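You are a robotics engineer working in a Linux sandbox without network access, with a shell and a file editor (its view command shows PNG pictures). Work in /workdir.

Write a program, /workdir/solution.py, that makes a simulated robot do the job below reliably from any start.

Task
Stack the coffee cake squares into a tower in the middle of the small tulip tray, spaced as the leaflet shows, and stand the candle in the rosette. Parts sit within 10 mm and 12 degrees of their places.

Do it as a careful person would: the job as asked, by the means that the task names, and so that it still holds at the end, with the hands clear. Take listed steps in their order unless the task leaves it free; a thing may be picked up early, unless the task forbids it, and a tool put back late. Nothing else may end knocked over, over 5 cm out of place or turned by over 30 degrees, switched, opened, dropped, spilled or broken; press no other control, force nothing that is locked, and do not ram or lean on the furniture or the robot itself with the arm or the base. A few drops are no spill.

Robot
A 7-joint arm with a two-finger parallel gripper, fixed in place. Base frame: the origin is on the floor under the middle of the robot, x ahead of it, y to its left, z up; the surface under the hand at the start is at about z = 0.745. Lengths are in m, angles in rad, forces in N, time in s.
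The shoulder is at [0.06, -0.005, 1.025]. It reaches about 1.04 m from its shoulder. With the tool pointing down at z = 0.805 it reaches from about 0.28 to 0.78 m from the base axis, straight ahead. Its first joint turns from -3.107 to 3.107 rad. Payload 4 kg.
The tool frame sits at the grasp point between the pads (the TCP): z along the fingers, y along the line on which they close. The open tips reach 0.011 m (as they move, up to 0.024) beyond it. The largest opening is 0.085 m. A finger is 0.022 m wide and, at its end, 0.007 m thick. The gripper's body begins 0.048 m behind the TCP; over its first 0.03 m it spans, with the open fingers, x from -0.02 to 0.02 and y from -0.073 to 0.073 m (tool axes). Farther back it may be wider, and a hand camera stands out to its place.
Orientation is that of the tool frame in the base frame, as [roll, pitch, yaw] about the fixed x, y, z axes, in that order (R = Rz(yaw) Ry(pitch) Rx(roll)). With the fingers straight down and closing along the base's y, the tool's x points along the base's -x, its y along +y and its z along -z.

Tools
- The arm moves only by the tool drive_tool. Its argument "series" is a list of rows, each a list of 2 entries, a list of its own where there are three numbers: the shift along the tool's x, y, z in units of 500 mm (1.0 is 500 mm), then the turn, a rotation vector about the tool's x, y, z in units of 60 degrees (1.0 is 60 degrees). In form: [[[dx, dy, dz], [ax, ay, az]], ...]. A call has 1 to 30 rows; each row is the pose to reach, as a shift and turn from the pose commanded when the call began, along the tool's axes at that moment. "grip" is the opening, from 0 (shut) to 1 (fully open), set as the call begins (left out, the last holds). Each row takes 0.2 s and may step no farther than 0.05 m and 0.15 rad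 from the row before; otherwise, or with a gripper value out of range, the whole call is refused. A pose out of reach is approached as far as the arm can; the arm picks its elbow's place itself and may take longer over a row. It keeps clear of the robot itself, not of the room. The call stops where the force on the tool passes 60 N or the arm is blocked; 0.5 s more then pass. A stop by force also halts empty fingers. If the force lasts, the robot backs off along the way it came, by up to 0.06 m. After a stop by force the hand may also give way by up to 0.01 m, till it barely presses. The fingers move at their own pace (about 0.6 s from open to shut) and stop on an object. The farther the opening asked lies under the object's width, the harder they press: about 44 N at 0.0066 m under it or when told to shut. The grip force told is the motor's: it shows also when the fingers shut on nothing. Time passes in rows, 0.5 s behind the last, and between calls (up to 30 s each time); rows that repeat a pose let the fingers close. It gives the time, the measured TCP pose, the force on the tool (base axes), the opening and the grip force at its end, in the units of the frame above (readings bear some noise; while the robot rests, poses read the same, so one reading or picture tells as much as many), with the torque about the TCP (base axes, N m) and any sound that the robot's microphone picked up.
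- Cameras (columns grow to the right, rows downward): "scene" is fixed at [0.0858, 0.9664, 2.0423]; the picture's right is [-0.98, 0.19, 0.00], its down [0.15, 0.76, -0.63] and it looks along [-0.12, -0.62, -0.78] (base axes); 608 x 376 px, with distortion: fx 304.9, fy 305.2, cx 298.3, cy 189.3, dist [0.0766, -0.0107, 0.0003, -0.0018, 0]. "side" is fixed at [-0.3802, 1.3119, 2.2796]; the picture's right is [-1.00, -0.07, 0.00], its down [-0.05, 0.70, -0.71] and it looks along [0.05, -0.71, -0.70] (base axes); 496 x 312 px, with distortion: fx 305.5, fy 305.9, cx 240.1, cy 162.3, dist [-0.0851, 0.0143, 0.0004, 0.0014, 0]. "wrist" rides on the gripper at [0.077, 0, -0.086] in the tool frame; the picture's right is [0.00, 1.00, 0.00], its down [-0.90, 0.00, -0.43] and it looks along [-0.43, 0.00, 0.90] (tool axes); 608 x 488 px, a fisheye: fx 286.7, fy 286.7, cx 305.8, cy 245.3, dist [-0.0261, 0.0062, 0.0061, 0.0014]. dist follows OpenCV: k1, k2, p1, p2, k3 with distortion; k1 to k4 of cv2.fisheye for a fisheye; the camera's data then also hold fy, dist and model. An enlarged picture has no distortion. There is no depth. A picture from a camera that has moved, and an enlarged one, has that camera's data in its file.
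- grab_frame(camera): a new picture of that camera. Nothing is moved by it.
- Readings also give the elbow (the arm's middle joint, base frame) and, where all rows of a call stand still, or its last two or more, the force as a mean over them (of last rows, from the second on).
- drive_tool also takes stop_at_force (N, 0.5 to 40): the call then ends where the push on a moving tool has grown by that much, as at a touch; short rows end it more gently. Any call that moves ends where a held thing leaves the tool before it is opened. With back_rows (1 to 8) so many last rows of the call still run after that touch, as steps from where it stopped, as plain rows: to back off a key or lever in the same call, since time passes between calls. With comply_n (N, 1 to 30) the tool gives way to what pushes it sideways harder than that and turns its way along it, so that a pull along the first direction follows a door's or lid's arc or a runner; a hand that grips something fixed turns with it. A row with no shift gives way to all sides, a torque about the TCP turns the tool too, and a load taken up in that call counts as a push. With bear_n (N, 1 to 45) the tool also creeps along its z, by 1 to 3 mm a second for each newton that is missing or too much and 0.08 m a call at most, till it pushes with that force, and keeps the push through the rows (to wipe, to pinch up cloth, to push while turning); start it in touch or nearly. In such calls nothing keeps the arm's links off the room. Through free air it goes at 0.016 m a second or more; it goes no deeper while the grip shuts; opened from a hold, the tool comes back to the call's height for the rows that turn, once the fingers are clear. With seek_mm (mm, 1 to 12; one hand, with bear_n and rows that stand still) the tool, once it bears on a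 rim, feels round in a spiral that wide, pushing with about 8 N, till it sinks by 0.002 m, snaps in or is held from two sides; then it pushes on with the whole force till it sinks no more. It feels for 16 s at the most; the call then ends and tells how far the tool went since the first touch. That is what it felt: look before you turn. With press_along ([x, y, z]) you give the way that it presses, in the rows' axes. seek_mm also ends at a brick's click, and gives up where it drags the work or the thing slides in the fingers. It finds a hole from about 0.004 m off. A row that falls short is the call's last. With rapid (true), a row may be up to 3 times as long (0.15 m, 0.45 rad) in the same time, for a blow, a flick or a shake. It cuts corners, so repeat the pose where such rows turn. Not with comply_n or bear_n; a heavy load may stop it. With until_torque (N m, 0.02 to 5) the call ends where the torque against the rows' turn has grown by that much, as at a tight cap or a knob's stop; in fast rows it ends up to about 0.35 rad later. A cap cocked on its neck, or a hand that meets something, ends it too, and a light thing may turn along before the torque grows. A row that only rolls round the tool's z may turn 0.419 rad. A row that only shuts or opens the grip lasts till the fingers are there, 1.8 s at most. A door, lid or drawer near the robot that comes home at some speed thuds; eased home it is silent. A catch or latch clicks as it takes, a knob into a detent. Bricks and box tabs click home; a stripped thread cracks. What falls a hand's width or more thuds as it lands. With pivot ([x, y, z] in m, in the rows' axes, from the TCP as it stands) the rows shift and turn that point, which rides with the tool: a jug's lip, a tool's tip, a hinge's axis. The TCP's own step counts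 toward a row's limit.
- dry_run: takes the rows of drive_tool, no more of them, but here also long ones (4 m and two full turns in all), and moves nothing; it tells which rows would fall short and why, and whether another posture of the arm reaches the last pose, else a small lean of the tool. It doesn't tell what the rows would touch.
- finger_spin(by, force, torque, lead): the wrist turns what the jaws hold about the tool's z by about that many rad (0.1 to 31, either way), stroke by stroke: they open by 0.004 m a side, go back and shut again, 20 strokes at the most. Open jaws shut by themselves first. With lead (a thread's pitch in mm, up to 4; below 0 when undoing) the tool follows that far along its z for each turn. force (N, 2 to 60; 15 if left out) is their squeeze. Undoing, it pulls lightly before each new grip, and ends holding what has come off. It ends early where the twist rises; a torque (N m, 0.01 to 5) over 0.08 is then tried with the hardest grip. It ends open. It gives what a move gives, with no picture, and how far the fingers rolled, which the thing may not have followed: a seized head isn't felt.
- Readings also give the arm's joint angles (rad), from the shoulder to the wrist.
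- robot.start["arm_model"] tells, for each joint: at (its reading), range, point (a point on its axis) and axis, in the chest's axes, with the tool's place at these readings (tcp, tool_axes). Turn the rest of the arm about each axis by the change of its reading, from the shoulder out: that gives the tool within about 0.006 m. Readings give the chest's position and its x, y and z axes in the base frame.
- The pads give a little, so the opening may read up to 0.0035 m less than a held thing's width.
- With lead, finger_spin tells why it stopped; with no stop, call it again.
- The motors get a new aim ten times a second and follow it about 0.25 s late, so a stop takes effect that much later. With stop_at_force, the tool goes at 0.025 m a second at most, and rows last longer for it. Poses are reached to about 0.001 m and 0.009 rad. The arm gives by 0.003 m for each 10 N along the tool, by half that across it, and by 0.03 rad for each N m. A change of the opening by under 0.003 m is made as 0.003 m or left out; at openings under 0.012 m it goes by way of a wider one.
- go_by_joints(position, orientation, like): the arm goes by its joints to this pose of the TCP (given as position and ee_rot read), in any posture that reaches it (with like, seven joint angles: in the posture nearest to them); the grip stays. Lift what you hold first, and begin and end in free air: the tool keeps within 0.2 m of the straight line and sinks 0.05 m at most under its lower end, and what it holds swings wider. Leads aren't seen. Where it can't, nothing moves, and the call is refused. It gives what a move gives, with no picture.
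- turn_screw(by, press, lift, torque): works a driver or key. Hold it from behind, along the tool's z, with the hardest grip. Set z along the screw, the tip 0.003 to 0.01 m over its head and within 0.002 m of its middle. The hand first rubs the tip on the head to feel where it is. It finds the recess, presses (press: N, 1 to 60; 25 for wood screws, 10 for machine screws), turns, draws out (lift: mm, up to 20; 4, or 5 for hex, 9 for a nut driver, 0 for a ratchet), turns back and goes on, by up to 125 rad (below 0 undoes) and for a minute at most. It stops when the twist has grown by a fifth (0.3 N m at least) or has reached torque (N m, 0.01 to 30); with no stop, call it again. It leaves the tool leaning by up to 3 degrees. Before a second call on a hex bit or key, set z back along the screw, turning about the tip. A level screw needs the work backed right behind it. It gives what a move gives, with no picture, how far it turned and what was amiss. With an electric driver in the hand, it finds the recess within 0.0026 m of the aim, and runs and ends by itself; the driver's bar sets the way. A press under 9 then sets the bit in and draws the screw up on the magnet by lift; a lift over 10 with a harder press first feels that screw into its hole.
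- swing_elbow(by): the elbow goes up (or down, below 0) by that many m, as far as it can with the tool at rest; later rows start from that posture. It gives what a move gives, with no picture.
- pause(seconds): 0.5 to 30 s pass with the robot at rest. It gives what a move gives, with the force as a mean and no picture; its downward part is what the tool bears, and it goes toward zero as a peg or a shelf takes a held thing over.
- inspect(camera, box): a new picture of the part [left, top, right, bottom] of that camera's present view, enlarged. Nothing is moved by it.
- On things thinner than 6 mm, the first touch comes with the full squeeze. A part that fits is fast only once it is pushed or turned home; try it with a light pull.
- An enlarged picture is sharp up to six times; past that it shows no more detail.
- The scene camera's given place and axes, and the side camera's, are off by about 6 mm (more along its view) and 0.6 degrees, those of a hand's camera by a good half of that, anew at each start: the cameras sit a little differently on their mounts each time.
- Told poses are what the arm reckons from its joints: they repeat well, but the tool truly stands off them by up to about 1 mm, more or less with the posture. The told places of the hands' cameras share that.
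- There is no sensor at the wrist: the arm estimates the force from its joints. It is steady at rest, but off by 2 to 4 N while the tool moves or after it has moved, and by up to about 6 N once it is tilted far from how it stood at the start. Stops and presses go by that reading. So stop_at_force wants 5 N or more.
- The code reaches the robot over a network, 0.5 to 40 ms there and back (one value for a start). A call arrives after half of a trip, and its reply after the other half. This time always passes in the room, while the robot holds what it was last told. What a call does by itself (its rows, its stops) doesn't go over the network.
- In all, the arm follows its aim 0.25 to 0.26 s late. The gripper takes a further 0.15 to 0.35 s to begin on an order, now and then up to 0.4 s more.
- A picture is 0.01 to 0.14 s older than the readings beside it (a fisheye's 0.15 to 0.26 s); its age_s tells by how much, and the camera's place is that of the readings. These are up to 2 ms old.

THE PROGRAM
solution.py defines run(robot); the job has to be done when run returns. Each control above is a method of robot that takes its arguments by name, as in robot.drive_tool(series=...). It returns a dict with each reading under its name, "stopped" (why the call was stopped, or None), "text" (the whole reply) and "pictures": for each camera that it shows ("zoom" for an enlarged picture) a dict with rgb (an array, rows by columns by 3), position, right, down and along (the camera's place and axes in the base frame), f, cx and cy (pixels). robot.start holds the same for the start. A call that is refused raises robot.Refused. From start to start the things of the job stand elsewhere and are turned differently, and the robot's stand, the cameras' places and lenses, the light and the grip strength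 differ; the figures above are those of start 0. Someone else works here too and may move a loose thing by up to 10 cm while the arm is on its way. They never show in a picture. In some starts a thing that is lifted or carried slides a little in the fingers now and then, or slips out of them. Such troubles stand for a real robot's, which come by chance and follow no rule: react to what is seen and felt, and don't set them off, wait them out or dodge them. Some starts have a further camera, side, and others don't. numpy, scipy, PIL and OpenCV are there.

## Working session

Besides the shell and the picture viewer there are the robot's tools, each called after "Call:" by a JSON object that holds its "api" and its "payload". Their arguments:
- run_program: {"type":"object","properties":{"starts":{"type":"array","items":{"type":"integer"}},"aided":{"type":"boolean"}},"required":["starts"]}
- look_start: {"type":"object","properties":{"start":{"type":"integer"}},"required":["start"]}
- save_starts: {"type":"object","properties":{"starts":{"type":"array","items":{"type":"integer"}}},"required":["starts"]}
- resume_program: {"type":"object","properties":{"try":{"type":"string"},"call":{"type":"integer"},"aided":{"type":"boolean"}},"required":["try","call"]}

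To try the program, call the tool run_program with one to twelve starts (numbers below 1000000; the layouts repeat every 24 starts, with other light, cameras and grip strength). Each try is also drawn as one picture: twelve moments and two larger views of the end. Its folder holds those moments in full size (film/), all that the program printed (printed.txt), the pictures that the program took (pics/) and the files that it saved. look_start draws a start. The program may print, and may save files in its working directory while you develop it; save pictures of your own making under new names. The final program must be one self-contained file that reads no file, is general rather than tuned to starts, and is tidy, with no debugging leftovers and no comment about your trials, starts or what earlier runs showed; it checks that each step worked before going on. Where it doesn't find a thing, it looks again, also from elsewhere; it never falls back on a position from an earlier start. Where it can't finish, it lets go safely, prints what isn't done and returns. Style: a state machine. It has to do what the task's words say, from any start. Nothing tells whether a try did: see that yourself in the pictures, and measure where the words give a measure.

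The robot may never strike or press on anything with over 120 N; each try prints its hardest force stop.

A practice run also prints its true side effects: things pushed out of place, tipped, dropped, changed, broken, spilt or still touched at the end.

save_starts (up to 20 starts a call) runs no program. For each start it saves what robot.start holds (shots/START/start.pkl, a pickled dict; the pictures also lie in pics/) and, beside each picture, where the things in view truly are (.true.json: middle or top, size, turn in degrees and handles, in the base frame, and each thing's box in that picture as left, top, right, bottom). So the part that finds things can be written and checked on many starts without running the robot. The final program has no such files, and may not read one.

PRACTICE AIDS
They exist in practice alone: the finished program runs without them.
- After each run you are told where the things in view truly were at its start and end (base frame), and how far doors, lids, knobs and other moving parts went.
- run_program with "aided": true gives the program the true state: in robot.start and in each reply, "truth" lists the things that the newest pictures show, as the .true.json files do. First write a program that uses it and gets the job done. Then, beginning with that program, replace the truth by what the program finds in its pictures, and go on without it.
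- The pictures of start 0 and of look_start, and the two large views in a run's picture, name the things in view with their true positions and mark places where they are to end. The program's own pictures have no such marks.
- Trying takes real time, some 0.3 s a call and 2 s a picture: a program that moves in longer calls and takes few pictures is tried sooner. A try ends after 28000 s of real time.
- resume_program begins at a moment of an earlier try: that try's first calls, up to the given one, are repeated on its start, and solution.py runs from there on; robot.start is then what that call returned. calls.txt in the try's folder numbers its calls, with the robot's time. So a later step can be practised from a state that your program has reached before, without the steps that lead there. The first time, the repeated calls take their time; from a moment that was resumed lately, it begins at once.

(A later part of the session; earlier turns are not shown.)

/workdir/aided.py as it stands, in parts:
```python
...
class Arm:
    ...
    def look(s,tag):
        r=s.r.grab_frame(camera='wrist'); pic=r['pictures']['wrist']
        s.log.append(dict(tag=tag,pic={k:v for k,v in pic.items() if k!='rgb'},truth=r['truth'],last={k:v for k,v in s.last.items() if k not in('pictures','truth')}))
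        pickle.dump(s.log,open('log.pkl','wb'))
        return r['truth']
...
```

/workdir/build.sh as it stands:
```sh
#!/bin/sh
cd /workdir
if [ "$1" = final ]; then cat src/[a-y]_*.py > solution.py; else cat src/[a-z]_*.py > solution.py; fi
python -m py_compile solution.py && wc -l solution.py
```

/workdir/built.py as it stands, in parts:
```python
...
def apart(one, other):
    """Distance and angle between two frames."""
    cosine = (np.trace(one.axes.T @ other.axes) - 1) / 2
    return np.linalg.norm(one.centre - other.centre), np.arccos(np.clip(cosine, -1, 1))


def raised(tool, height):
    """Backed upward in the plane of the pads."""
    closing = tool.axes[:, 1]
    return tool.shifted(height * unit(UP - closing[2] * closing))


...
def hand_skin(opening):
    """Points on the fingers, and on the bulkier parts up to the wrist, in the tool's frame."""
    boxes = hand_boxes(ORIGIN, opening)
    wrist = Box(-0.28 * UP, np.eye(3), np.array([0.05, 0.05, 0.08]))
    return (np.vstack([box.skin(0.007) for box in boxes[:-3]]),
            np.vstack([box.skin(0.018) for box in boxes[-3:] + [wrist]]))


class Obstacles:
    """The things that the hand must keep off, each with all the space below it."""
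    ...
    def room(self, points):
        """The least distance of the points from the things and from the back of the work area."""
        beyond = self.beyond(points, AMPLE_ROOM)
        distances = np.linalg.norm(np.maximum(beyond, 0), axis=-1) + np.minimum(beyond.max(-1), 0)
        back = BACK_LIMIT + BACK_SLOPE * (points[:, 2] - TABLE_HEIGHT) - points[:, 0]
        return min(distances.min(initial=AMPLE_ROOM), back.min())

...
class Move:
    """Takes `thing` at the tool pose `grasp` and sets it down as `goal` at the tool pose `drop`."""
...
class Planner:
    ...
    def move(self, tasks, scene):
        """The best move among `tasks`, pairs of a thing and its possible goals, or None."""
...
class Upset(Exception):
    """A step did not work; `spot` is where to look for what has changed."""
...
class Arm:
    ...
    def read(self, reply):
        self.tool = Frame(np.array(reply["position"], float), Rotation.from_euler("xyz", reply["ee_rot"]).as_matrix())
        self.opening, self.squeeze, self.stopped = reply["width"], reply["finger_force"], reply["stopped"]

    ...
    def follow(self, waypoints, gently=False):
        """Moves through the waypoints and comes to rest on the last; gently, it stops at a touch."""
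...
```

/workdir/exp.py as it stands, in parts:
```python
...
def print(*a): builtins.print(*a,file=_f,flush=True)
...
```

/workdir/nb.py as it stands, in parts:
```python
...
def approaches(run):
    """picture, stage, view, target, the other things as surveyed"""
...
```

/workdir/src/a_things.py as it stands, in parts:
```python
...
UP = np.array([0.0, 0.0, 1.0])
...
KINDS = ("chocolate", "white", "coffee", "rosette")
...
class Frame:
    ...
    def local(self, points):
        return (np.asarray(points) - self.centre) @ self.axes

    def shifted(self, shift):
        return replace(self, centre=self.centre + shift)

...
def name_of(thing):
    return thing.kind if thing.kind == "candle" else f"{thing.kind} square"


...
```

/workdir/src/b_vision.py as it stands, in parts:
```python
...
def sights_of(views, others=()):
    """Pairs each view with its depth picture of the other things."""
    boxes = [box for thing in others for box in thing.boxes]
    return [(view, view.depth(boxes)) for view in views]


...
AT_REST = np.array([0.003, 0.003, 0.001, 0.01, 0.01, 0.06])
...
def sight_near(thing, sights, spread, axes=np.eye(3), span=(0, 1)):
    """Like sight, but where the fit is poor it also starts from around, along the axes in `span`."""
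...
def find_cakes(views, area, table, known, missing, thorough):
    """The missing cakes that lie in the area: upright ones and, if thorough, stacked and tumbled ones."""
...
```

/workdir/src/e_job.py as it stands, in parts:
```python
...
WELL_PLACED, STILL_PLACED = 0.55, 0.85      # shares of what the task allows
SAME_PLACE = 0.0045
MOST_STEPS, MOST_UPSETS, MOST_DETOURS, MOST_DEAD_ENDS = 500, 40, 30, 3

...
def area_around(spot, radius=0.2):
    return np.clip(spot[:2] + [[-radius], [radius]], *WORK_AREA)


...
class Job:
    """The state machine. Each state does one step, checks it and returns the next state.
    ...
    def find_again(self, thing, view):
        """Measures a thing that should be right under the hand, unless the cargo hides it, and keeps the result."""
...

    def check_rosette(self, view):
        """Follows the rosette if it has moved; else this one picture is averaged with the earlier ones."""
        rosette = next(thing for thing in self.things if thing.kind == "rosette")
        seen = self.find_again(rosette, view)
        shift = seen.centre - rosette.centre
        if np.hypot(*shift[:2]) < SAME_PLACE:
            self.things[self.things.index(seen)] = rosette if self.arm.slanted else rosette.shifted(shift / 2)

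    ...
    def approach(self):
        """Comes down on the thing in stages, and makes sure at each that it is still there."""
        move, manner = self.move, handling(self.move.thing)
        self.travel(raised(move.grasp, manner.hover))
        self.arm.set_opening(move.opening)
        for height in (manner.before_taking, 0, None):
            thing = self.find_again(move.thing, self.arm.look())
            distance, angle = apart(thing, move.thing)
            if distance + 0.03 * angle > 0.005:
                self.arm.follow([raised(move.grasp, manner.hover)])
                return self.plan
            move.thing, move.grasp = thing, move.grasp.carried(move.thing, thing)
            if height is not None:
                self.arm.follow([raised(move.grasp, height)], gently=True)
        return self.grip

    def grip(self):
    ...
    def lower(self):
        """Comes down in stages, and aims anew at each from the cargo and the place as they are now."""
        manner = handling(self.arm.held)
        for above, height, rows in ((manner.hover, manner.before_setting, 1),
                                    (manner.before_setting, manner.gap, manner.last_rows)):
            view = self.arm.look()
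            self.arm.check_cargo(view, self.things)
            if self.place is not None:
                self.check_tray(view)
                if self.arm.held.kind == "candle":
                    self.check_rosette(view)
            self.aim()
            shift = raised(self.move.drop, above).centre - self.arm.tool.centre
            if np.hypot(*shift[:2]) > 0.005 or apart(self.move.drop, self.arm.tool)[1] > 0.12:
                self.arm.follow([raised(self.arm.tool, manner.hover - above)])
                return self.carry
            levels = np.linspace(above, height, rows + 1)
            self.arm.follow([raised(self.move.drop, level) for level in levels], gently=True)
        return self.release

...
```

```bash
cd /workdir; python3 - <<'EOF'
p='src/e_job.py'; s=open(p).read()
old='''    def check_rosette(self, view):
'''
new='''    def check_neighbours(self, view):
        """Makes sure that nothing near the thing to be taken has moved, or has been put in the fingers' way."""
        spot = self.move.thing.centre
        for thing in self.things:
            if thing is not self.move.thing and np.linalg.norm(thing.centre - spot) < NEARBY:
                others = [other for other in self.things if other is not thing]
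                sighting = sight_near(thing, sights_of([view], others), AT_REST)
                if sighting.points >= 24 and (sighting.merit < 0.8 or apart(sighting.thing, thing)[0] > 0.008):
                    raise Upset(f"the {name_of(thing)} nearby is not where it was expected", thing.centre)
        unknown = find_cakes([view], area_around(spot, 0.08), self.tray.centre[2], self.things, Counter(KINDS), False)
        if unknown and Obstacles(unknown).room(self.move.grasp, hand_skin(self.move.opening)[0]) < 0:
            raise Upset("a square stands in the fingers' way", spot)

    def check_rosette(self, view):
'''
assert s.count(old)==1; s=s.replace(old,new)
old='''        """Comes down on the thing in stages, and makes sure at each that it is still there."""
'''
new='''        """Comes down on the thing in stages, and makes sure at each that it is still there and the way is clear."""
'''
assert s.count(old)==1; s=s.replace(old,new)
old='''            thing = self.find_again(move.thing, self.arm.look())
            distance'''
new='''            view = self.arm.look()
            thing = self.find_again(move.thing, view)
            distance'''
assert s.count(old)==1; s=s.replace(old,new)
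old='''            if height is not None:
                self.arm.follow([raised(move.grasp, height)], gently=True)
'''
new='''            if height is not None:
                self.check_neighbours(view)
                self.arm.follow([raised(move.grasp, height)], gently=True)
'''
assert s.count(old)==1; s=s.replace(old,new)
s=s.replace("SAME_PLACE = 0.0045\n","SAME_PLACE, NEARBY = 0.0045, 0.13\n")
open(p,'w').write(s)
EOF
cat > nb3.py <<'EOF'
from nb import *
for run in sys.argv[1:]:
    tot=Counter()
    for j,stage,v,target,others,tray in approaches(run):
        name=j['file'][-13:-10]; tot['looks']+=1
        tool=j['tool']; grasp=tool.shifted(UP*(target.centre[2]+.02-tool.centre[2]))
        job=Job.__new__(Job); job.tray=tray; job.things=others+[target]; job.move=Move(target,grasp,.062,None,None,0)
        try: job.check_neighbours(v)
        except Upset as u: print('  alarm',run,name,stage,u)
        for f in find_cakes([v],area_around(target.centre,.08),tray.centre[2],job.things,Counter(KINDS),False):
            print('  unknown',run,name,stage,f.kind,np.round(tool.local(f.centre),3),'room %.4f'%Obstacles([f]).room(grasp,hand_skin(.062)[0]))
    print(run,dict(tot),flush=True)
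EOF
(timeout 550 python3 nb3.py 044_start50{28,29,30,31,32,33} > /tmp/nb1.txt 2>&1 &  timeout 550 python3 nb3.py 044_start50{34,35,36,37,38,39} > /tmp/nb2.txt 2>&1; wait); cat /tmp/nb1.txt /tmp/nb2.txt; awk 'length>120' src/[a-y]_*.py
```

```text
  unknown 044_start5028 345 0 white [-0.047 -0.004  0.07 ] room 0.0080
044_start5028 {'looks': 28}
044_start5029 {'looks': 28}
  alarm 044_start5030 154 0 the chocolate square nearby is not where it was expected
  alarm 044_start5030 272 0 the chocolate square nearby is not where it was expected
  alarm 044_start5030 302 0 the chocolate square nearby is not where it was expected
  alarm 044_start5030 304 1 the chocolate square nearby is not where it was expected
  unknown 044_start5030 342 1 white [-0.047  0.005  0.044] room 0.0080
  alarm 044_start5030 404 0 the chocolate square nearby is not where it was expected
  alarm 044_start5030 406 1 the chocolate square nearby is not where it was expected
044_start5030 {'looks': 28}
  alarm 044_start5031 079 0 the coffee square nearby is not where it was expected
  alarm 044_start5031 081 1 the coffee square nearby is not where it was expected
  alarm 044_start5031 134 0 the coffee square nearby is not where it was expected
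  alarm 044_start5031 136 1 the coffee square nearby is not where it was expected
  unknown 044_start5031 136 1 white [-0.041 -0.026  0.042] room 0.0049
  alarm 044_start5031 225 0 the coffee square nearby is not where it was expected
  alarm 044_start5031 227 1 the coffee square nearby is not where it was expected
  alarm 044_start5031 255 0 the coffee square nearby is not where it was expected
  alarm 044_start5031 257 1 the coffee square nearby is not where it was expected
  alarm 044_start5031 378 0 the coffee square nearby is not where it was expected
  alarm 044_start5031 380 1 the coffee square nearby is not where it was expected
  unknown 044_start5031 408 0 white [-0.047 -0.009  0.071] room 0.0074
  unknown 044_start5031 410 1 white [-0.044 -0.005  0.042] room 0.0074
044_start5031 {'looks': 28}
  unknown 044_start5032 364 0 coffee [ 0.021 -0.109  0.078] room 0.0080
  unknown 044_start5032 367 1 coffee [ 0.021 -0.108  0.045] room 0.0080
  unknown 044_start5032 392 0 white [-0.046 -0.004  0.069] room 0.0077
044_start5032 {'looks': 28}
  unknown 044_start5033 323 0 white [-0.05  -0.004  0.074] room 0.0080
044_start5033 {'looks': 28}
  alarm 044_start5034 124 0 the chocolate square nearby is not where it was expected
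  alarm 044_start5034 127 1 the chocolate square nearby is not where it was expected
  alarm 044_start5034 184 0 the chocolate square nearby is not where it was expected
  alarm 044_start5034 187 1 the chocolate square nearby is not where it was expected
  alarm 044_start5034 345 0 the chocolate square nearby is not where it was expected
  unknown 044_start5034 345 0 white [-0.047 -0.004  0.072] room 0.0080
  alarm 044_start5034 347 1 the chocolate square nearby is not where it was expected
  unknown 044_start5034 347 1 white [-0.054 -0.006  0.05 ] room 0.0080
044_start5034 {'looks': 27}
  unknown 044_start5035 382 0 white [-0.049 -0.006  0.072] room 0.0080
044_start5035 {'looks': 28}
044_start5036 {'looks': 28}
  unknown 044_start5037 084 1 white [-0.041 -0.049  0.042] room 0.0073
  unknown 044_start5037 172 0 white [-0.043  0.     0.097] room 0.0080
  unknown 044_start5037 175 1 white [-0.058 -0.026  0.061] room 0.0080
044_start5037 {'looks': 28}
  unknown 044_start5038 374 0 white [-0.05  -0.005  0.072] room 0.0080
044_start5038 {'looks': 28}
  unknown 044_start5039 321 0 white [-0.046 -0.005  0.069] room 0.0074
  unknown 044_start5039 323 1 white [-0.045 -0.003  0.041] room 0.0080
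044_start5039 {'looks': 28}
```

```bash
cd /workdir; ./build.sh; df -h /workdir | tail -1
```

```text
1754 solution.py
/dev/vda        252G  2.9G   79G   4% /
```

Call:
{"api": "run_program", "payload": {"starts": [5031,5023,5034,2001,2002,3004], "aided": true}}

```text
start 5031: the program ran to its end; ended at 644 s after 473 calls; force stops 0; side effects: none; picture: runs/045_start5031/film.png
truly, at the start (base frame, m): small tulip tray middle [0.541, -0.084, 0.761], turned 6.0 degrees; chocolate-topped cake square middle [0.655, -0.284, 0.773], turned -88.0 degrees; white-iced cake square middle [0.495, -0.366, 0.773], turned -94.0 degrees; white-iced cake square middle [0.648, 0.165, 0.773], turned -93.0 degrees; white-iced cake square middle [0.495, -0.284, 0.773], turned -83.0 degrees; chocolate-topped cake square middle [0.561, -0.367, 0.773], turned -178.0 degrees; chocolate-topped cake square middle [0.735, -0.284, 0.773], turned -85.0 degrees; white-iced cake square middle [0.489, 0.17, 0.773], turned -93.0 degrees; chocolate-topped cake square middle [0.571, 0.249, 0.773], turned -92.0 degrees; chocolate-topped cake square middle [0.655, -0.366, 0.773], turned -88.0 degrees; coffee-iced cake square middle [0.568, 0.167, 0.773], turned -98.0 degrees; coffee-iced cake square middle [0.491, 0.252, 0.773], turned -91.0 degrees; coffee-iced cake square middle [0.731, 0.244, 0.773], turned -95.0 degrees; coffee-iced cake square middle [0.575, -0.284, 0.773], turned -85.0 degrees; rosette cake square middle [0.651, 0.247, 0.78], turned -98.0 degrees; birthday candle middle [0.735, -0.366, 0.798], turned -90.0 degrees
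truly, at the end (base frame, m): small tulip tray middle [0.541, -0.084, 0.761], turned 6.0 degrees; chocolate-topped cake square middle [0.539, -0.085, 0.767], turned -84.0 degrees; white-iced cake square middle [0.532, -0.019, 0.767], turned -83.0 degrees; white-iced cake square middle [0.606, -0.076, 0.767], turned -174.0 degrees; white-iced cake square middle [0.546, -0.151, 0.767], turned -83.0 degrees; chocolate-topped cake square middle [0.61, -0.141, 0.767], turned -174.0 degrees; chocolate-topped cake square middle [0.483, -0.153, 0.767], turned 97.0 degrees; white-iced cake square middle [0.474, -0.09, 0.767], turned -174.0 degrees; chocolate-topped cake square middle [0.596, -0.015, 0.767], turned -84.0 degrees; chocolate-topped cake square middle [0.47, -0.026, 0.767], turned -174.0 degrees; coffee-iced cake square middle [0.567, -0.049, 0.803], turned -84.0 degrees; coffee-iced cake square middle [0.575, -0.111, 0.803], turned -174.0 degrees; coffee-iced cake square middle [0.513, -0.122, 0.803], turned -83.0 degrees; coffee-iced cake square middle [0.504, -0.056, 0.803], turned -83.0 degrees; rosette cake square middle [0.537, -0.085, 0.846], turned -84.0 degrees; birthday candle middle [0.538, -0.086, 0.897], turned 82.0 degrees
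Done: the tower stands and the candle is in the rosette.

start 5023: the program ran to its end; ended at 645 s after 498 calls; force stops 0; side effects: none; picture: runs/045_start5023/film.png
truly, at the start (base frame, m): small tulip tray middle [0.58, 0.04, 0.761], turned -90.0 degrees; chocolate-topped cake square middle [0.655, -0.184, 0.773], turned -88.0 degrees; white-iced cake square middle [0.532, -0.355, 0.763], turned 63.0 degrees; white-iced cake square middle [0.648, 0.267, 0.773], turned -93.0 degrees; white-iced cake square middle [0.495, -0.184, 0.773], turned -83.0 degrees; chocolate-topped cake square middle [0.575, -0.266, 0.773], turned -84.0 degrees; chocolate-topped cake square middle [0.735, -0.184, 0.773], turned -85.0 degrees; white-iced cake square middle [0.502, 0.268, 0.773], turned 88.0 degrees; chocolate-topped cake square middle [0.578, 0.357, 0.773], turned -86.0 degrees; chocolate-topped cake square middle [0.655, -0.266, 0.773], turned -88.0 degrees; coffee-iced cake square middle [0.568, 0.27, 0.773], turned -98.0 degrees; coffee-iced cake square middle [0.491, 0.355, 0.773], turned -91.0 degrees; coffee-iced cake square middle [0.731, 0.346, 0.773], turned -95.0 degrees; coffee-iced cake square middle [0.575, -0.184, 0.773], turned -85.0 degrees; rosette cake square middle [0.651, 0.349, 0.78], turned -98.0 degrees; birthday candle middle [0.735, -0.266, 0.798], turned -90.0 degrees
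truly, at the end (base frame, m): small tulip tray middle [0.58, 0.04, 0.761], turned -90.0 degrees; chocolate-topped cake square middle [0.579, 0.04, 0.767], turned -90.0 degrees; white-iced cake square middle [0.579, -0.026, 0.767], turned 90.0 degrees; white-iced cake square middle [0.578, 0.106, 0.767], turned -90.0 degrees; white-iced cake square middle [0.642, 0.04, 0.767], turned -89.0 degrees; chocolate-topped cake square middle [0.643, 0.105, 0.767], turned -90.0 degrees; chocolate-topped cake square middle [0.516, 0.104, 0.767], turned 0.0 degrees; white-iced cake square middle [0.514, 0.038, 0.767], turned 180.0 degrees; chocolate-topped cake square middle [0.515, -0.025, 0.767], turned -90.0 degrees; chocolate-topped cake square middle [0.644, -0.024, 0.767], turned -91.0 degrees; coffee-iced cake square middle [0.547, 0.008, 0.803], turned -89.0 degrees; coffee-iced cake square middle [0.613, 0.071, 0.803], turned 0.0 degrees; coffee-iced cake square middle [0.547, 0.071, 0.803], turned 0.0 degrees; coffee-iced cake square middle [0.611, 0.009, 0.803], turned -90.0 degrees; rosette cake square middle [0.58, 0.039, 0.846], turned -91.0 degrees; birthday candle middle [0.576, 0.039, 0.896], turned 148.0 degrees
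Done: the tower stands and the candle is in the rosette.

start 5034: the program ran to its end; ended at 679 s after 497 calls; force stops 0; side effects: none; picture: runs/045_start5034/film.png
truly, at the start (base frame, m): small tulip tray middle [0.58, 0.04, 0.761], turned -90.0 degrees; chocolate-topped cake square middle [0.655, -0.184, 0.773], turned -88.0 degrees; white-iced cake square middle [0.497, -0.281, 0.773], turned 156.0 degrees; white-iced cake square middle [0.654, 0.264, 0.773], turned -91.0 degrees; white-iced cake square middle [0.495, -0.184, 0.773], turned -83.0 degrees; chocolate-topped cake square middle [0.575, -0.266, 0.773], turned -84.0 degrees; chocolate-topped cake square middle [0.735, -0.184, 0.773], turned -85.0 degrees; white-iced cake square middle [0.494, 0.266, 0.773], turned -92.0 degrees; chocolate-topped cake square middle [0.574, 0.347, 0.773], turned -91.0 degrees; chocolate-topped cake square middle [0.655, -0.266, 0.773], turned -88.0 degrees; coffee-iced cake square middle [0.574, 0.265, 0.773], turned -97.0 degrees; coffee-iced cake square middle [0.494, 0.348, 0.773], turned -90.0 degrees; coffee-iced cake square middle [0.734, 0.346, 0.773], turned -94.0 degrees; coffee-iced cake square middle [0.575, -0.184, 0.773], turned -85.0 degrees; rosette cake square middle [0.654, 0.346, 0.78], turned -97.0 degrees; candle board middle [0.615, -0.225, 0.759], turned -90.0 degrees
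truly, at the end (base frame, m): small tulip tray middle [0.58, 0.04, 0.761], turned -90.0 degrees; chocolate-topped cake square middle [0.579, 0.041, 0.767], turned -90.0 degrees; white-iced cake square middle [0.577, -0.025, 0.767], turned 180.0 degrees; white-iced cake square middle [0.579, 0.107, 0.767], turned -90.0 degrees; white-iced cake square middle [0.645, 0.039, 0.767], turned 0.0 degrees; chocolate-topped cake square middle [0.514, -0.023, 0.767], turned -90.0 degrees; chocolate-topped cake square middle [0.516, 0.105, 0.767], turned 0.0 degrees; white-iced cake square middle [0.513, 0.04, 0.767], turned -1.0 degrees; chocolate-topped cake square middle [0.643, 0.104, 0.767], turned -90.0 degrees; chocolate-topped cake square middle [0.643, -0.023, 0.767], turned -90.0 degrees; coffee-iced cake square middle [0.547, 0.008, 0.803], turned -90.0 degrees; coffee-iced cake square middle [0.612, 0.071, 0.803], turned 0.0 degrees; coffee-iced cake square middle [0.546, 0.072, 0.803], turned 0.0 degrees; coffee-iced cake square middle [0.61, 0.009, 0.803], turned -90.0 degrees; rosette cake square middle [0.58, 0.041, 0.846], turned -90.0 degrees; birthday candle middle [0.576, 0.041, 0.896], turned 146.0 degrees
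approach: the coffee square is not where it was expected
Done: the tower stands and the candle is in the rosette.

start 2001: the program ran to its end; ended at 862 s after 606 calls; force stops 0; side effects: none; picture: runs/045_start2001/film.png
truly, at the start (base frame, m): small tulip tray middle [0.596, 0.143, 0.761], turned -92.0 degrees; chocolate-topped cake square middle [0.655, -0.084, 0.773], turned -88.0 degrees; white-iced cake square middle [0.495, -0.194, 0.773], turned 33.0 degrees; white-iced cake square middle [0.655, 0.364, 0.773], turned -91.0 degrees; white-iced cake square middle [0.495, -0.084, 0.773], turned -83.0 degrees; chocolate-topped cake square middle [0.575, -0.166, 0.773], turned -84.0 degrees; chocolate-topped cake square middle [0.735, -0.084, 0.773], turned -85.0 degrees; white-iced cake square middle [0.495, 0.364, 0.773], turned -91.0 degrees; chocolate-topped cake square middle [0.575, 0.446, 0.773], turned -90.0 degrees; chocolate-topped cake square middle [0.655, -0.166, 0.773], turned -88.0 degrees; coffee-iced cake square middle [0.575, 0.364, 0.773], turned -96.0 degrees; coffee-iced cake square middle [0.495, 0.446, 0.773], turned -89.0 degrees; coffee-iced cake square middle [0.735, 0.446, 0.773], turned -93.0 degrees; coffee-iced cake square middle [0.575, -0.084, 0.773], turned -85.0 degrees; rosette cake square middle [0.655, 0.446, 0.78], turned -96.0 degrees; birthday candle middle [0.735, -0.166, 0.798], turned -90.0 degrees
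truly, at the end (base frame, m): small tulip tray middle [0.596, 0.143, 0.761], turned -92.0 degrees; chocolate-topped cake square middle [0.595, 0.143, 0.767], turned 178.0 degrees; white-iced cake square middle [0.592, 0.077, 0.767], turned -2.0 degrees; white-iced cake square middle [0.661, 0.14, 0.767], turned -3.0 degrees; white-iced cake square middle [0.597, 0.208, 0.767], turned -92.0 degrees; chocolate-topped cake square middle [0.66, 0.204, 0.767], turned -92.0 degrees; chocolate-topped cake square middle [0.658, 0.076, 0.767], turned -2.0 degrees; white-iced cake square middle [0.529, 0.144, 0.767], turned -1.0 degrees; chocolate-topped cake square middle [0.529, 0.081, 0.767], turned -92.0 degrees; chocolate-topped cake square middle [0.533, 0.208, 0.767], turned -92.0 degrees; coffee-iced cake square middle [0.627, 0.174, 0.803], turned -92.0 degrees; coffee-iced cake square middle [0.562, 0.111, 0.803], turned -91.0 degrees; coffee-iced cake square middle [0.629, 0.109, 0.803], turned -2.0 degrees; coffee-iced cake square middle [0.563, 0.176, 0.803], turned -92.0 degrees; rosette cake square middle [0.594, 0.142, 0.846], turned -91.0 degrees; birthday candle middle [0.594, 0.138, 0.896], turned 84.0 degrees
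carry: the chocolate square slipped out of the fingers
approach: the chocolate square is not where it was expected
lower: the chocolate square slipped out of the fingers
carry: the white square slipped out of the fingers
lower: the arm was stopped (stopped in row 3: the force on the tool changed by as much as 
Done: the tower stands and the candle is in the rosette.

start 2002: the program ran to its end; ended at 887 s after 642 calls; force stops 0; side effects: none; picture: runs/045_start2002/film.png
truly, at the start (base frame, m): small tulip tray middle [0.543, -0.049, 0.761], turned -18.0 degrees; chocolate-topped cake square middle [0.65, -0.299, 0.773], turned -90.0 degrees; white-iced cake square middle [0.488, -0.375, 0.773], turned -96.0 degrees; white-iced cake square middle [0.655, 0.164, 0.773], turned -91.0 degrees; white-iced cake square middle [0.49, -0.293, 0.773], turned -85.0 degrees; chocolate-topped cake square middle [0.568, -0.378, 0.773], turned -86.0 degrees; chocolate-topped cake square middle [0.73, -0.301, 0.773], turned -87.0 degrees; white-iced cake square middle [0.495, 0.164, 0.773], turned -92.0 degrees; chocolate-topped cake square middle [0.575, 0.246, 0.773], turned -90.0 degrees; chocolate-topped cake square middle [0.648, -0.381, 0.773], turned -90.0 degrees; coffee-iced cake square middle [0.575, 0.164, 0.773], turned -96.0 degrees; coffee-iced cake square middle [0.495, 0.246, 0.773], turned -89.0 degrees; coffee-iced cake square middle [0.735, 0.246, 0.773], turned -93.0 degrees; coffee-iced cake square middle [0.57, -0.296, 0.773], turned -87.0 degrees; rosette cake square middle [0.655, 0.246, 0.78], turned -96.0 degrees; birthday candle middle [0.727, -0.383, 0.798], turned -92.0 degrees
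truly, at the end (base frame, m): small tulip tray middle [0.543, -0.049, 0.761], turned -18.0 degrees; chocolate-topped cake square middle [0.622, -0.006, 0.767], turned -107.0 degrees; white-iced cake square middle [0.562, 0.016, 0.767], turned -107.0 degrees; white-iced cake square middle [0.605, -0.068, 0.767], turned -17.0 degrees; white-iced cake square middle [0.522, -0.11, 0.767], turned -108.0 degrees; chocolate-topped cake square middle [0.464, -0.087, 0.767], turned -107.0 degrees; chocolate-topped cake square middle [0.5, 0.032, 0.767], turned -18.0 degrees; white-iced cake square middle [0.479, -0.029, 0.767], turned -17.0 degrees; chocolate-topped cake square middle [0.543, -0.048, 0.767], turned -107.0 degrees; chocolate-topped cake square middle [0.584, -0.128, 0.767], turned -108.0 degrees; coffee-iced cake square middle [0.582, -0.027, 0.803], turned -107.0 degrees; coffee-iced cake square middle [0.563, -0.09, 0.803], turned -17.0 degrees; coffee-iced cake square middle [0.502, -0.07, 0.803], turned -106.0 degrees; coffee-iced cake square middle [0.522, -0.007, 0.803], turned -108.0 degrees; rosette cake square middle [0.541, -0.047, 0.846], turned -108.0 degrees; birthday candle middle [0.539, -0.044, 0.896], turned 149.0 degrees
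carry: the chocolate square slipped out of the fingers
approach: the chocolate square is not where it was expected
carry: the coffee square slipped out of the fingers
lower: the coffee square slipped out of the fingers
Done: the tower stands and the candle is in the rosette.

start 3004: the program ran to its end; ended at 2473 s after 1443 calls; force stops 0; side effects: tower dark0 broken; tower dark8 broken; picture: runs/045_start3004/film.png
truly, at the start (base frame, m): small tulip tray middle [0.578, -0.061, 0.761], turned -88.0 degrees; chocolate-topped cake square middle [0.655, -0.284, 0.773], turned -88.0 degrees; white-iced cake square middle [0.495, -0.366, 0.773], turned -94.0 degrees; white-iced cake square middle [0.655, 0.164, 0.773], turned -91.0 degrees; white-iced cake square middle [0.495, -0.284, 0.773], turned -83.0 degrees; chocolate-topped cake square middle [0.575, -0.366, 0.773], turned -84.0 degrees; chocolate-topped cake square middle [0.735, -0.284, 0.773], turned -85.0 degrees; white-iced cake square middle [0.495, 0.164, 0.773], turned -91.0 degrees; chocolate-topped cake square middle [0.575, 0.246, 0.773], turned -90.0 degrees; chocolate-topped cake square middle [0.655, -0.366, 0.773], turned -88.0 degrees; coffee-iced cake square middle [0.575, 0.164, 0.773], turned -96.0 degrees; coffee-iced cake square middle [0.495, 0.246, 0.773], turned -89.0 degrees; coffee-iced cake square middle [0.735, 0.246, 0.773], turned -93.0 degrees; coffee-iced cake square middle [0.575, -0.284, 0.773], turned -85.0 degrees; rosette cake square middle [0.648, 0.268, 0.78], turned 157.0 degrees; birthday candle middle [0.735, -0.366, 0.798], turned -90.0 degrees
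truly, at the end (base frame, m): small tulip tray middle [0.578, -0.061, 0.761], turned -88.0 degrees; chocolate-topped cake square middle [0.642, 0.002, 0.765], turned -180.0 degrees; white-iced cake square middle [0.643, -0.058, 0.767], turned -179.0 degrees; white-iced cake square middle [0.579, -0.127, 0.767], turned -89.0 degrees; white-iced cake square middle [0.512, -0.063, 0.767], turned -88.0 degrees; chocolate-topped cake square middle [0.515, -0.127, 0.767], turned -88.0 degrees; chocolate-topped cake square middle [0.51, 0.002, 0.767], turned -178.0 degrees; white-iced cake square middle [0.574, 0.003, 0.767], turned -90.0 degrees; chocolate-topped cake square middle [0.577, -0.061, 0.767], turned -88.0 degrees; chocolate-topped cake square middle [0.642, -0.124, 0.767], turned -179.0 degrees; coffee-iced cake square middle [0.611, -0.092, 0.803], turned -89.0 degrees; coffee-iced cake square middle [0.545, -0.094, 0.803], turned -89.0 degrees; coffee-iced cake square middle [0.543, -0.032, 0.803], turned 92.0 degrees; coffee-iced cake square middle [0.608, -0.027, 0.803], turned 1.0 degrees; rosette cake square middle [0.579, -0.057, 0.846], turned 2.0 degrees; birthday candle middle [0.575, -0.056, 0.896], turned 53.0 degrees
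lower: the arm was stopped (stopped in row 2: the force on the tool changed by as much as 
search: the chocolate square slipped out of the fingers
carry: the coffee square slipped out of the fingers
carry: the coffee square slipped out of the fingers
check: the coffee square is not where it was expected
carry: the coffee square slipped out of the fingers
carry: the rosette square slipped out of the fingers
Done: the tower stands and the candle is in the rosette.
```

```bash
cd /workdir; ls runs/045_start3004; grep -n -E "FAULT|>>>>|!!|MOVE|fingers (True|False) [0-9.]+ ([6-9]|[1-9][0-9])\.[0-9]" runs/045_start3004/out.txt | cut -c1-230 | head -120
```

```text
calls.txt
film
film.png
out.txt
pics
printed.txt
replies.pkl
solution.py
23:MOVE 0 0 ('choco [575 246 771] y0 t0 err [-0.4  0.5 -1.6] y0 (true tilt 0)', 'grasp', [0.0, 0.0, 0.0], 0.062, 'drop', [0.02, -0.0, 0.0], np.float64(0.02))
41:MOVE 1 1 ('choco [ 655 -284  771] y2 t0 err [ 0.3  0.3 -2.2] y0 (true tilt 0)', 'grasp', [0.04, -0.0, 0.0], 0.062, 'drop', [0.02, 0.0, -0.0], np.float64(0.02))
59:MOVE 2 2 ('choco [ 575 -366  771] y6 t0 err [-0.2 -0.1 -1.8] y0 (true tilt 0)', 'grasp', [0.11, -0.0, 0.0], 0.062, 'drop', [0.02, 0.0, -0.0], np.float64(0.03))
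77:MOVE 3 3 ('choco [ 655 -366  771] y2 t0 err [ 0.4 -0.3 -2.2] y0 (true tilt 0)', 'grasp', [0.04, 0.0, 0.1], 0.062, 'drop', [0.02, 0.0, 0.1], np.float64(0.09))
85:FAULT drop at [0.6427, -0.1303, 0.8597]
86:     !! call 125 drive_tool the held thing left the tool [] 0.0443 0.0 [0.6, 0.3, 0.6]
100:     !! call 143 drive_tool stopped in row 2: the held thing left the tool; the commande [] 0.0459 0.6 [0.1, 2.0, 4.9]
102:     !! call 147 drive_tool stopped in row 2: the force on the tool changed by as much a [] 0.0473 1.0 [1.0, 1.6, 5.5]
104:>>>> lower: the arm was stopped (stopped in row 2: the force on the tool changed by as much as was asked; the commanded pose now lies on the row's line, as far along as the tool got)
107:>>>> search: the chocolate square slipped out of the fingers
123:MOVE 1 None ('choco [653  -9 801] y3 t90 err [ 1.1  0.7 -1.8] y7 (true tilt 90)', 'grasp', [-0.06, -0.0, 0.3], 0.062, 'drop', [-2.36, 0.0, -0.77], np.float64(1.1))
145:MOVE 1 None ('choco [648  -1 763] y-4 t0 err [ 0.7 -0.8 -1.6] y-1 (true tilt 0)', 'grasp', [1.5, 0.0, 0.0], 0.062, 'drop', [0.79, -0.0, -0.0], np.float64(0.11))
160:MOVE 1 1 ('choco [ 571 -371  771] y-45 t0 err [-0.9 -1.6 -2. ] y-1 (true tilt 0)', 'grasp', [-0.78, -0.0, -0.0], 0.062, 'drop', [0.03, 0.0, -0.0], np.float64(0.01))
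180:MOVE 3 3 ('choco [576 247 770] y-45 t0 err [ 0.6  0.1 -0.8] y0 (true tilt 0)', 'grasp', [0.79, 0.0, -0.1], 0.062, 'drop', [0.03, 0.0, -0.1], np.float64(0.06))
202:MOVE 4 4 ('choco [ 736 -283  771] y5 t0 err [ 1.4  0.6 -1.8] y-0 (true tilt 0)', 'grasp', [1.65, 0.0, -0.3], 0.062, 'drop', [0.03, 0.0, -0.3], np.float64(0.35))
220:MOVE 5 5 ('white [655 166 770] y-1 t0 err [ 0.2  1.5 -3. ] y-0 (true tilt 0)', 'grasp', [-0.02, 0.0, 0.0], 0.062, 'drop', [0.03, -0.0, -0.0], np.float64(0.42))
238:MOVE 6 6 ('white [495 165 773] y-2 t0 err [-0.5  0.6 -0.4] y-1 (true tilt 0)', 'grasp', [-0.03, 0.0, 0.0], 0.062, 'drop', [0.03, -0.0, -0.0], np.float64(0.38))
256:MOVE 7 7 ('white [ 494 -366  771] y-4 t0 err [-0.7 -0.1 -1.7] y0 (true tilt 0)', 'grasp', [-0.07, 0.0, 0.0], 0.062, 'drop', [-1.54, -0.0, -0.0], np.float64(0.4))
274:MOVE 8 8 ('white [ 495 -283  771] y7 t0 err [-0.4  0.7 -1.5] y0 (true tilt 0)', 'grasp', [0.13, -0.0, -0.0], 0.062, 'drop', [0.03, -0.0, 0.0], np.float64(0.46))
304:MOVE 9 9 ('coffe [575 165 773] y-6 t0 err [-0.4  0.9 -0.3] y-0 (true tilt 0)', 'grasp', [-0.11, -0.0, -0.0], 0.062, 'drop', [0.03, 0.0, -0.0], np.float64(0.02))
312:FAULT drop at [0.5937, 0.0367, 0.8864]
313:     !! call 451 drive_tool the held thing left the tool [] 0.0448 0.1 [0.4, 1.4, 1.1]
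316:>>>> carry: the coffee square slipped out of the fingers
342:MOVE 9 9 ('coffe [609  56 779] y43 t88 err [ 0.7 -0.6 -1.1] y0 (true tilt 90)', 'grasp', [2.32, -0.37, -0.7], 0.062, 'drop', [1.6, -0.0, 0.84], np.float64(2.09))
360:MOVE 10 10 ('coffe [494 246 772] y1 t0 err [-1.   0.4 -1.3] y-0 (true tilt 0)', 'grasp', [0.01, 0.0, 0.0], 0.062, 'drop', [0.03, -0.0, -0.0], np.float64(0.02))
378:MOVE 11 11 ('coffe [ 575 -283  772] y6 t0 err [ 0.2  0.6 -1.5] y1 (true tilt 0)', 'grasp', [0.11, -0.0, 0.0], 0.062, 'drop', [-1.54, -0.0, 0.0], np.float64(0.06))
386:FAULT drop at [0.6103, -0.0289, 0.8938]
387:     !! call 545 drive_tool the held thing left the tool [] 0.0443 0.2 [0.8, 1.5, 0.6]
390:>>>> carry: the coffee square slipped out of the fingers
406:MOVE 11 11 ('coffe [609 -21 808] y4 t90 err [ 0.  -1.6 -1. ] y-0 (true tilt 90)', 'grasp', [1.64, -0.0, -0.7], 0.062, 'drop', [-1.54, -0.0, 0.87], np.float64(1.09))
428:>>>> check: the coffee square is not where it was expected
444:MOVE 12 12 ('coffe [736 246 772] y-3 t0 err [ 0.8  0.3 -1.4] y0 (true tilt 0)', 'grasp', [-0.05, 0.0, 0.1], 0.062, 'drop', [0.03, -0.0, 0.1], np.float64(0.48))
452:FAULT drop at [0.6371, 0.1091, 0.8842]
453:     !! call 610 drive_tool the held thing left the tool [] 0.0448 0.0 [-0.9, -0.8, -0.5]
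456:>>>> carry: the coffee square slipped out of the fingers
469:MOVE 12 12 ('coffe [679 143 777] y13 t90 err [ 1.2 -1.6 -1.7] y19 (true tilt 90)', 'grasp', [1.8, 0.0, -0.3], 0.062, 'drop', [-1.55, 0.0, 1.27], np.float64(1.64))
476:     !! call 636 drive_tool stopped in row 1: the held thing left the tool; the commande [] 0.0448 1.2 [0.1, 1.8, -0.1]
497:MOVE 12 12 ('coffe [678 143 778] y-4 t90 err [ 0.4 -1.8 -1.3] y4 (true tilt 90)', 'grasp', [1.8, -0.0, -0.3], 0.062, 'drop', [-1.55, 0.0, 1.27], np.float64(1.64))
523:MOVE 12 12 ('coffe [679 143 778] y14 t90 err [ 0.7 -0.9 -1.3] y24 (true tilt 90)', 'grasp', [1.81, -0.0, -0.3], 0.062, 'drop', [-1.55, -0.0, 1.27], np.float64(1.64))
549:MOVE 12 12 ('coffe [679 142 778] y14 t90 err [ 0.6 -1.6 -1.2] y26 (true tilt 90)', 'grasp', [1.82, -0.0, -0.3], 0.062, 'drop', [-1.55, 0.0, 1.27], np.float64(1.64))
575:MOVE 12 12 ('coffe [679 142 778] y-5 t90 err [ 1.2 -2.2 -1. ] y9 (true tilt 90)', 'grasp', [1.82, -0.0, -0.3], 0.062, 'drop', [-1.55, -0.0, 1.27], np.float64(1.64))
601:MOVE 12 12 ('coffe [679 141 778] y14 t90 err [ 0.8 -1.2 -1.3] y33 (true tilt 90)', 'grasp', [1.82, -0.0, -0.3], 0.062, 'drop', [-1.55, 0.0, 1.27], np.float64(1.64))
616:     !! call 852 drive_tool stopped in row 3: the held thing left the tool; the commande [] 0.0448 1.4 [-1.0, 0.9, 1.4]
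629:MOVE 12 12 ('coffe [678 140 778] y-4 t90 err [ 0.4 -1.6 -1. ] y18 (true tilt 90)', 'grasp', [1.83, -0.0, -0.3], 0.062, 'drop', [-1.55, 0.0, 1.27], np.float64(1.64))
658:MOVE 12 12 ('coffe [678 139 778] y-2 t90 err [ 0.5 -1.8 -1.2] y27 (true tilt 90)', 'grasp', [1.83, -0.0, -0.3], 0.062, 'drop', [-1.55, -0.0, 1.27], np.float64(1.64))
685:MOVE 12 12 ('coffe [678 138 778] y-7 t90 err [ 1.  -1.3 -1.1] y31 (true tilt 90)', 'grasp', [1.83, -0.0, -0.3], 0.062, 'drop', [-1.55, -0.0, 1.27], np.float64(1.64))
700:     !! call 980 drive_tool stopped in row 3: the held thing left the tool; the commande [] 0.0448 1.8 [-0.5, 2.6, 1.8]
716:MOVE 12 12 ('coffe [678 137 778] y-2 t90 err [ 1.  -1.9 -1.1] y39 (true tilt 90)', 'grasp', [1.84, -0.0, -0.3], 0.062, 'drop', [-1.54, 0.0, 1.27], np.float64(1.64))
745:MOVE 12 12 ('coffe [679 136 778] y16 t90 err [ 0.7 -1.1 -0.8] y-26 (true tilt 90)', 'grasp', [1.84, -0.0, -0.3], 0.062, 'drop', [-1.55, -0.0, 1.27], np.float64(1.64))
774:MOVE 12 12 ('coffe [678 135 778] y-3 t90 err [ 0.9 -1.8 -1.2] y-44 (true tilt 90)', 'grasp', [1.85, -0.0, -0.3], 0.062, 'drop', [-1.54, 0.0, 1.27], np.float64(1.64))
803:MOVE 12 12 ('coffe [678 135 778] y-5 t90 err [ 1.  -1.2 -1.2] y-44 (true tilt 90)', 'grasp', [1.86, -0.0, -0.3], 0.062, 'drop', [-1.54, -0.0, 1.27], np.float64(1.64))
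833:MOVE 12 12 ('coffe [678 134 778] y17 t90 err [ 1.  -1.7 -1.2] y-20 (true tilt 90)', 'grasp', [1.86, -0.0, -0.3], 0.062, 'drop', [-1.54, -0.0, 1.27], np.float64(1.64))
863:MOVE 12 12 ('coffe [678 134 778] y-4 t90 err [ 0.3 -1.5 -1.2] y-39 (true tilt 90)', 'grasp', [1.87, -0.0, -0.3], 0.062, 'drop', [-1.54, -0.0, 1.27], np.float64(1.66))
893:MOVE 12 12 ('coffe [678 133 778] y-7 t90 err [ 0.3 -2.3 -1. ] y-40 (true tilt 90)', 'grasp', [1.88, -0.0, -0.3], 0.062, 'drop', [-1.54, -0.0, 1.27], np.float64(1.7))
923:MOVE 12 12 ('coffe [679 132 777] y18 t90 err [ 0.9 -1.3 -1.7] y-12 (true tilt 90)', 'grasp', [1.89, -0.0, -0.42], 0.062, 'drop', [-1.54, 0.0, 1.15], np.float64(1.73))
957:MOVE 13 13 ('roset [648 269 772] y-24 t0 err [ 0.1  0.5 -1.3] y-1 (true tilt 0)', 'grasp', [1.16, -0.0, 0.0], 0.062, 'drop', [0.03, 0.0, -0.0], np.float64(0.03))
965:FAULT drop at [0.5785, -0.0605, 0.9289]
966:     !! call 1327 drive_tool the held thing left the tool [] 0.0443 0.1 [0.3, 0.7, 0.2]
969:>>>> carry: the rosette square slipped out of the fingers
987:MOVE 13 13 ('roset [581 -44 845] y-21 t90 err [ 2.   0.4 -0.3] y-17 (true tilt 90)', 'grasp', [-0.08, 0.0, 0.3], 0.062, 'drop', [-1.54, -0.0, -1.27], np.float64(1.54))
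1022:MOVE 14 14 ('candl [ 736 -366  810] y6 t2 err [ 1.7 -0.2  0.3] y6 (true tilt 0)', 'grasp', [-3.14, 0.0, -0.42], 0.034, 'drop', [-0.63, -0.0, -0.39], np.float64(0.2))
1028:     fingers True 0.01 22.9
1059:>>>> Done: the tower stands and the candle is in the rosette.
```

```bash
cd /workdir; grep -n -B14 -A32 "the arm was stopped" runs/045_start2001/out.txt | cut -c1-200; echo; grep -n -B6 -A3 "not where" runs/045_start5034/out.txt | cut -c1-200
```

```text
196-   missing {}
197-MOVE 5 5 ('white [ 494 -194  771] y32 t0 err [-1.   0.  -1.8] y-1 (true tilt 0)', 'grasp', [-1.01, -0.0, 0.0], 0.062, 'drop', [-0.03, -0.0, 0.0], np.float64(0.38))
198-[270 396s] approach
199-     seen white [ 495 -195  772] y33 t1 err [ 0.3 -0.7 -0.9] y-0 (true tilt 0) c0.93 s0.92 n56
200-     seen white [ 495 -195  773] y33 t1 err [ 0.4 -1.1 -0.4] y-0 (true tilt 0) c0.95 s0.86 n56
201-     seen white [ 495 -195  773] y33 t1 err [ 0.4 -1.3  0.1] y-0 (true tilt 0) c0.96 s0.86 n56
202-[278 412s] grip
203-     fingers True 0.0449 1.3
204-[285 419s] carry
205-[287 424s] lower
206-     held white [597 208 827] y-3 t0 err [ 1.3 -0.8 -0.5] y-1 (true tilt 1) in hand [-0.4  0.  20.5] c0.87 s0.97 n45 0.0449 0.8
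207-     tray c0.00 s0.98 n81 [ 0.6 -0.9  0.2]
208-     !! call 289 drive_tool stopped in row 3: the force on the tool changed by as much a [] 0.0449 1.3 [1.9, -0.4, -0.3]
209-     last evidence c0.00 s0.98 n81
210:>>>> lower: the arm was stopped (stopped in row 3: the force on the tool changed by as much as was asked; the commanded pose now lies on the row's line, as far along as the tool got)
211-[289 426s] search [598.7 208.6 745. ]
212-     held white [588 180 953] y-21 t1 err [-0.8 -1.1 -0.6] y-0 (true tilt 2) in hand [-0.1  0.3 16. ] c0.71 s0.93 n45 0.0449 1.1
213-     held white [626 196 914] y-25 t1 err [ 0.7 -0.5 -0.1] y-0 (true tilt 2) in hand [-0.4  0.2 15.9] c0.85 s0.96 n45 0.0449 0.8
214-     held white [610 237 954] y-23 t1 err [ 0.4  0.6 -0.9] y-0 (true tilt 2) in hand [-0.5 -0.2 16.2] c0.84 s0.99 n45 0.0449 1.3
215-     held white [572 223 914] y-27 t1 err [-0.9  0.6 -0. ] y-0 (true tilt 3) in hand [-0.2 -0.  15.8] c0.86 s0.93 n46 0.0449 0.6
216-   tray tray [595 143 745] y-2 t0 err [-0.7 -0.4  0.5] y0 (true tilt 0)
217-      white [495 365 773] y-2 t0 err [-0.3  0.6 -0.1] y-1 (true tilt 0)
218-      white [655 364 772] y-1 t0 err [-0.1  0.4 -0.9] y0 (true tilt 0)
219-      coffe [575 365 772] y-6 t0 err [-0.4  1.  -1.2] y-0 (true tilt 0)
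220-      choco [532 207 765] y-1 t0 err [-1.2 -0.6 -2.1] y1 (true tilt 0)
221-      choco [657  74 765] y-2 t0 err [-0.5 -1.6 -2.2] y-0 (true tilt 0)
222-      choco [528  80 765] y-2 t0 err [-1.3 -1.5 -2.3] y-0 (true tilt 0)
223-      choco [661 204 764] y-1 t0 err [ 0.6  0.2 -2.6] y1 (true tilt 0)
224-      choco [595 142 765] y-1 t0 err [-0.1 -1.1 -2.2] y1 (true tilt 0)
225-      white [596 207 764] y-2 t0 err [-0.7 -0.7 -3.2] y-0 (true tilt 0)
226-   missing {}
227-[298 444s] carry
228-[300 455s] lower
229-     held white [ 492 -194  832] y-0 t0 err [-0.6 -1.4 -0.3] y-0 (true tilt 1) in hand [-0.2  0.2 15.9] c0.79 s0.98 n45 0.0449 1.2
230-     held white [ 494 -195  780] y0 t0 err [-0.4 -1.7 -0.5] y0 (true tilt 2) in hand [ 0.2  0.1 16.4] c0.83 s0.96 n45 0.0449 0.9
231-[304 459s] release
232-     fingers True 0.0528 0.1
233-[309 465s] check
234-     seen white [ 494 -193  771] y-1 t0 err [-0.4 -1.3 -1.8] y-1 (true tilt 0) c0.93 s0.88 n56
235-MOVE 6 6 ('white [ 494 -193  771] y-1 t0 err [-0.4 -1.3 -1.8] y-1 (true tilt 0)', 'grasp', [-0.01, 0.01, 0.0], 0.062, 'drop', [-0.03, -0.0, 0.0], np.float64(0.45))
236-[310 465s] approach
237-     seen white [ 495 -193  772] y0 t1 err [ 0.8 -0.7 -0.6] y0 (true tilt 0) c0.93 s0.91 n56
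238-     seen white [ 495 -193  773] y0 t1 err [ 0.9 -0.8 -0. ] y0 (true tilt 0) c0.95 s0.91 n56
239-     seen white [ 495 -193  773] y-0 t1 err [ 1.3 -0.9 -0. ] y-0 (true tilt 0) c0.96 s0.95 n56
240-[318 475s] grip
241-     fingers True 0.0449 1.8
242-[324 482s] carry

252-[379 491s] check
253-     tray c0.00 s0.98 n85 [-0.3  0.7  0.4]
254-     seen coffe [612  72 804] y-1 t1 err [-0.1  1.   1.1] y-1 (true tilt 0) c0.78 s1.00 n56 misfit 0.06
255-MOVE 12 12 ('coffe [735 345 772] y-5 t0 err [ 1.2 -1.1 -1.1] y-1 (true tilt 0)', 'grasp', [-0.08, 0.0, 0.3], 0.062, 'drop', [1.56, -0.0, 0.3], np.float64(0.67))
256-[380 491s] approach
257-     last evidence c0.08 s0.46 n56
258:>>>> approach: the coffee square is not where it was expected
259-[384 498s] search [735.2 344.9 745. ]
260-      roset [655 347 771] y-7 t0 err [ 0.5  0.6 -1.6] y-0 (true tilt 0)
261-      coffe [709 294 773] y-4 t0 err [ 0.1 -0.9 -0.2] y-1 (true tilt 0)
```

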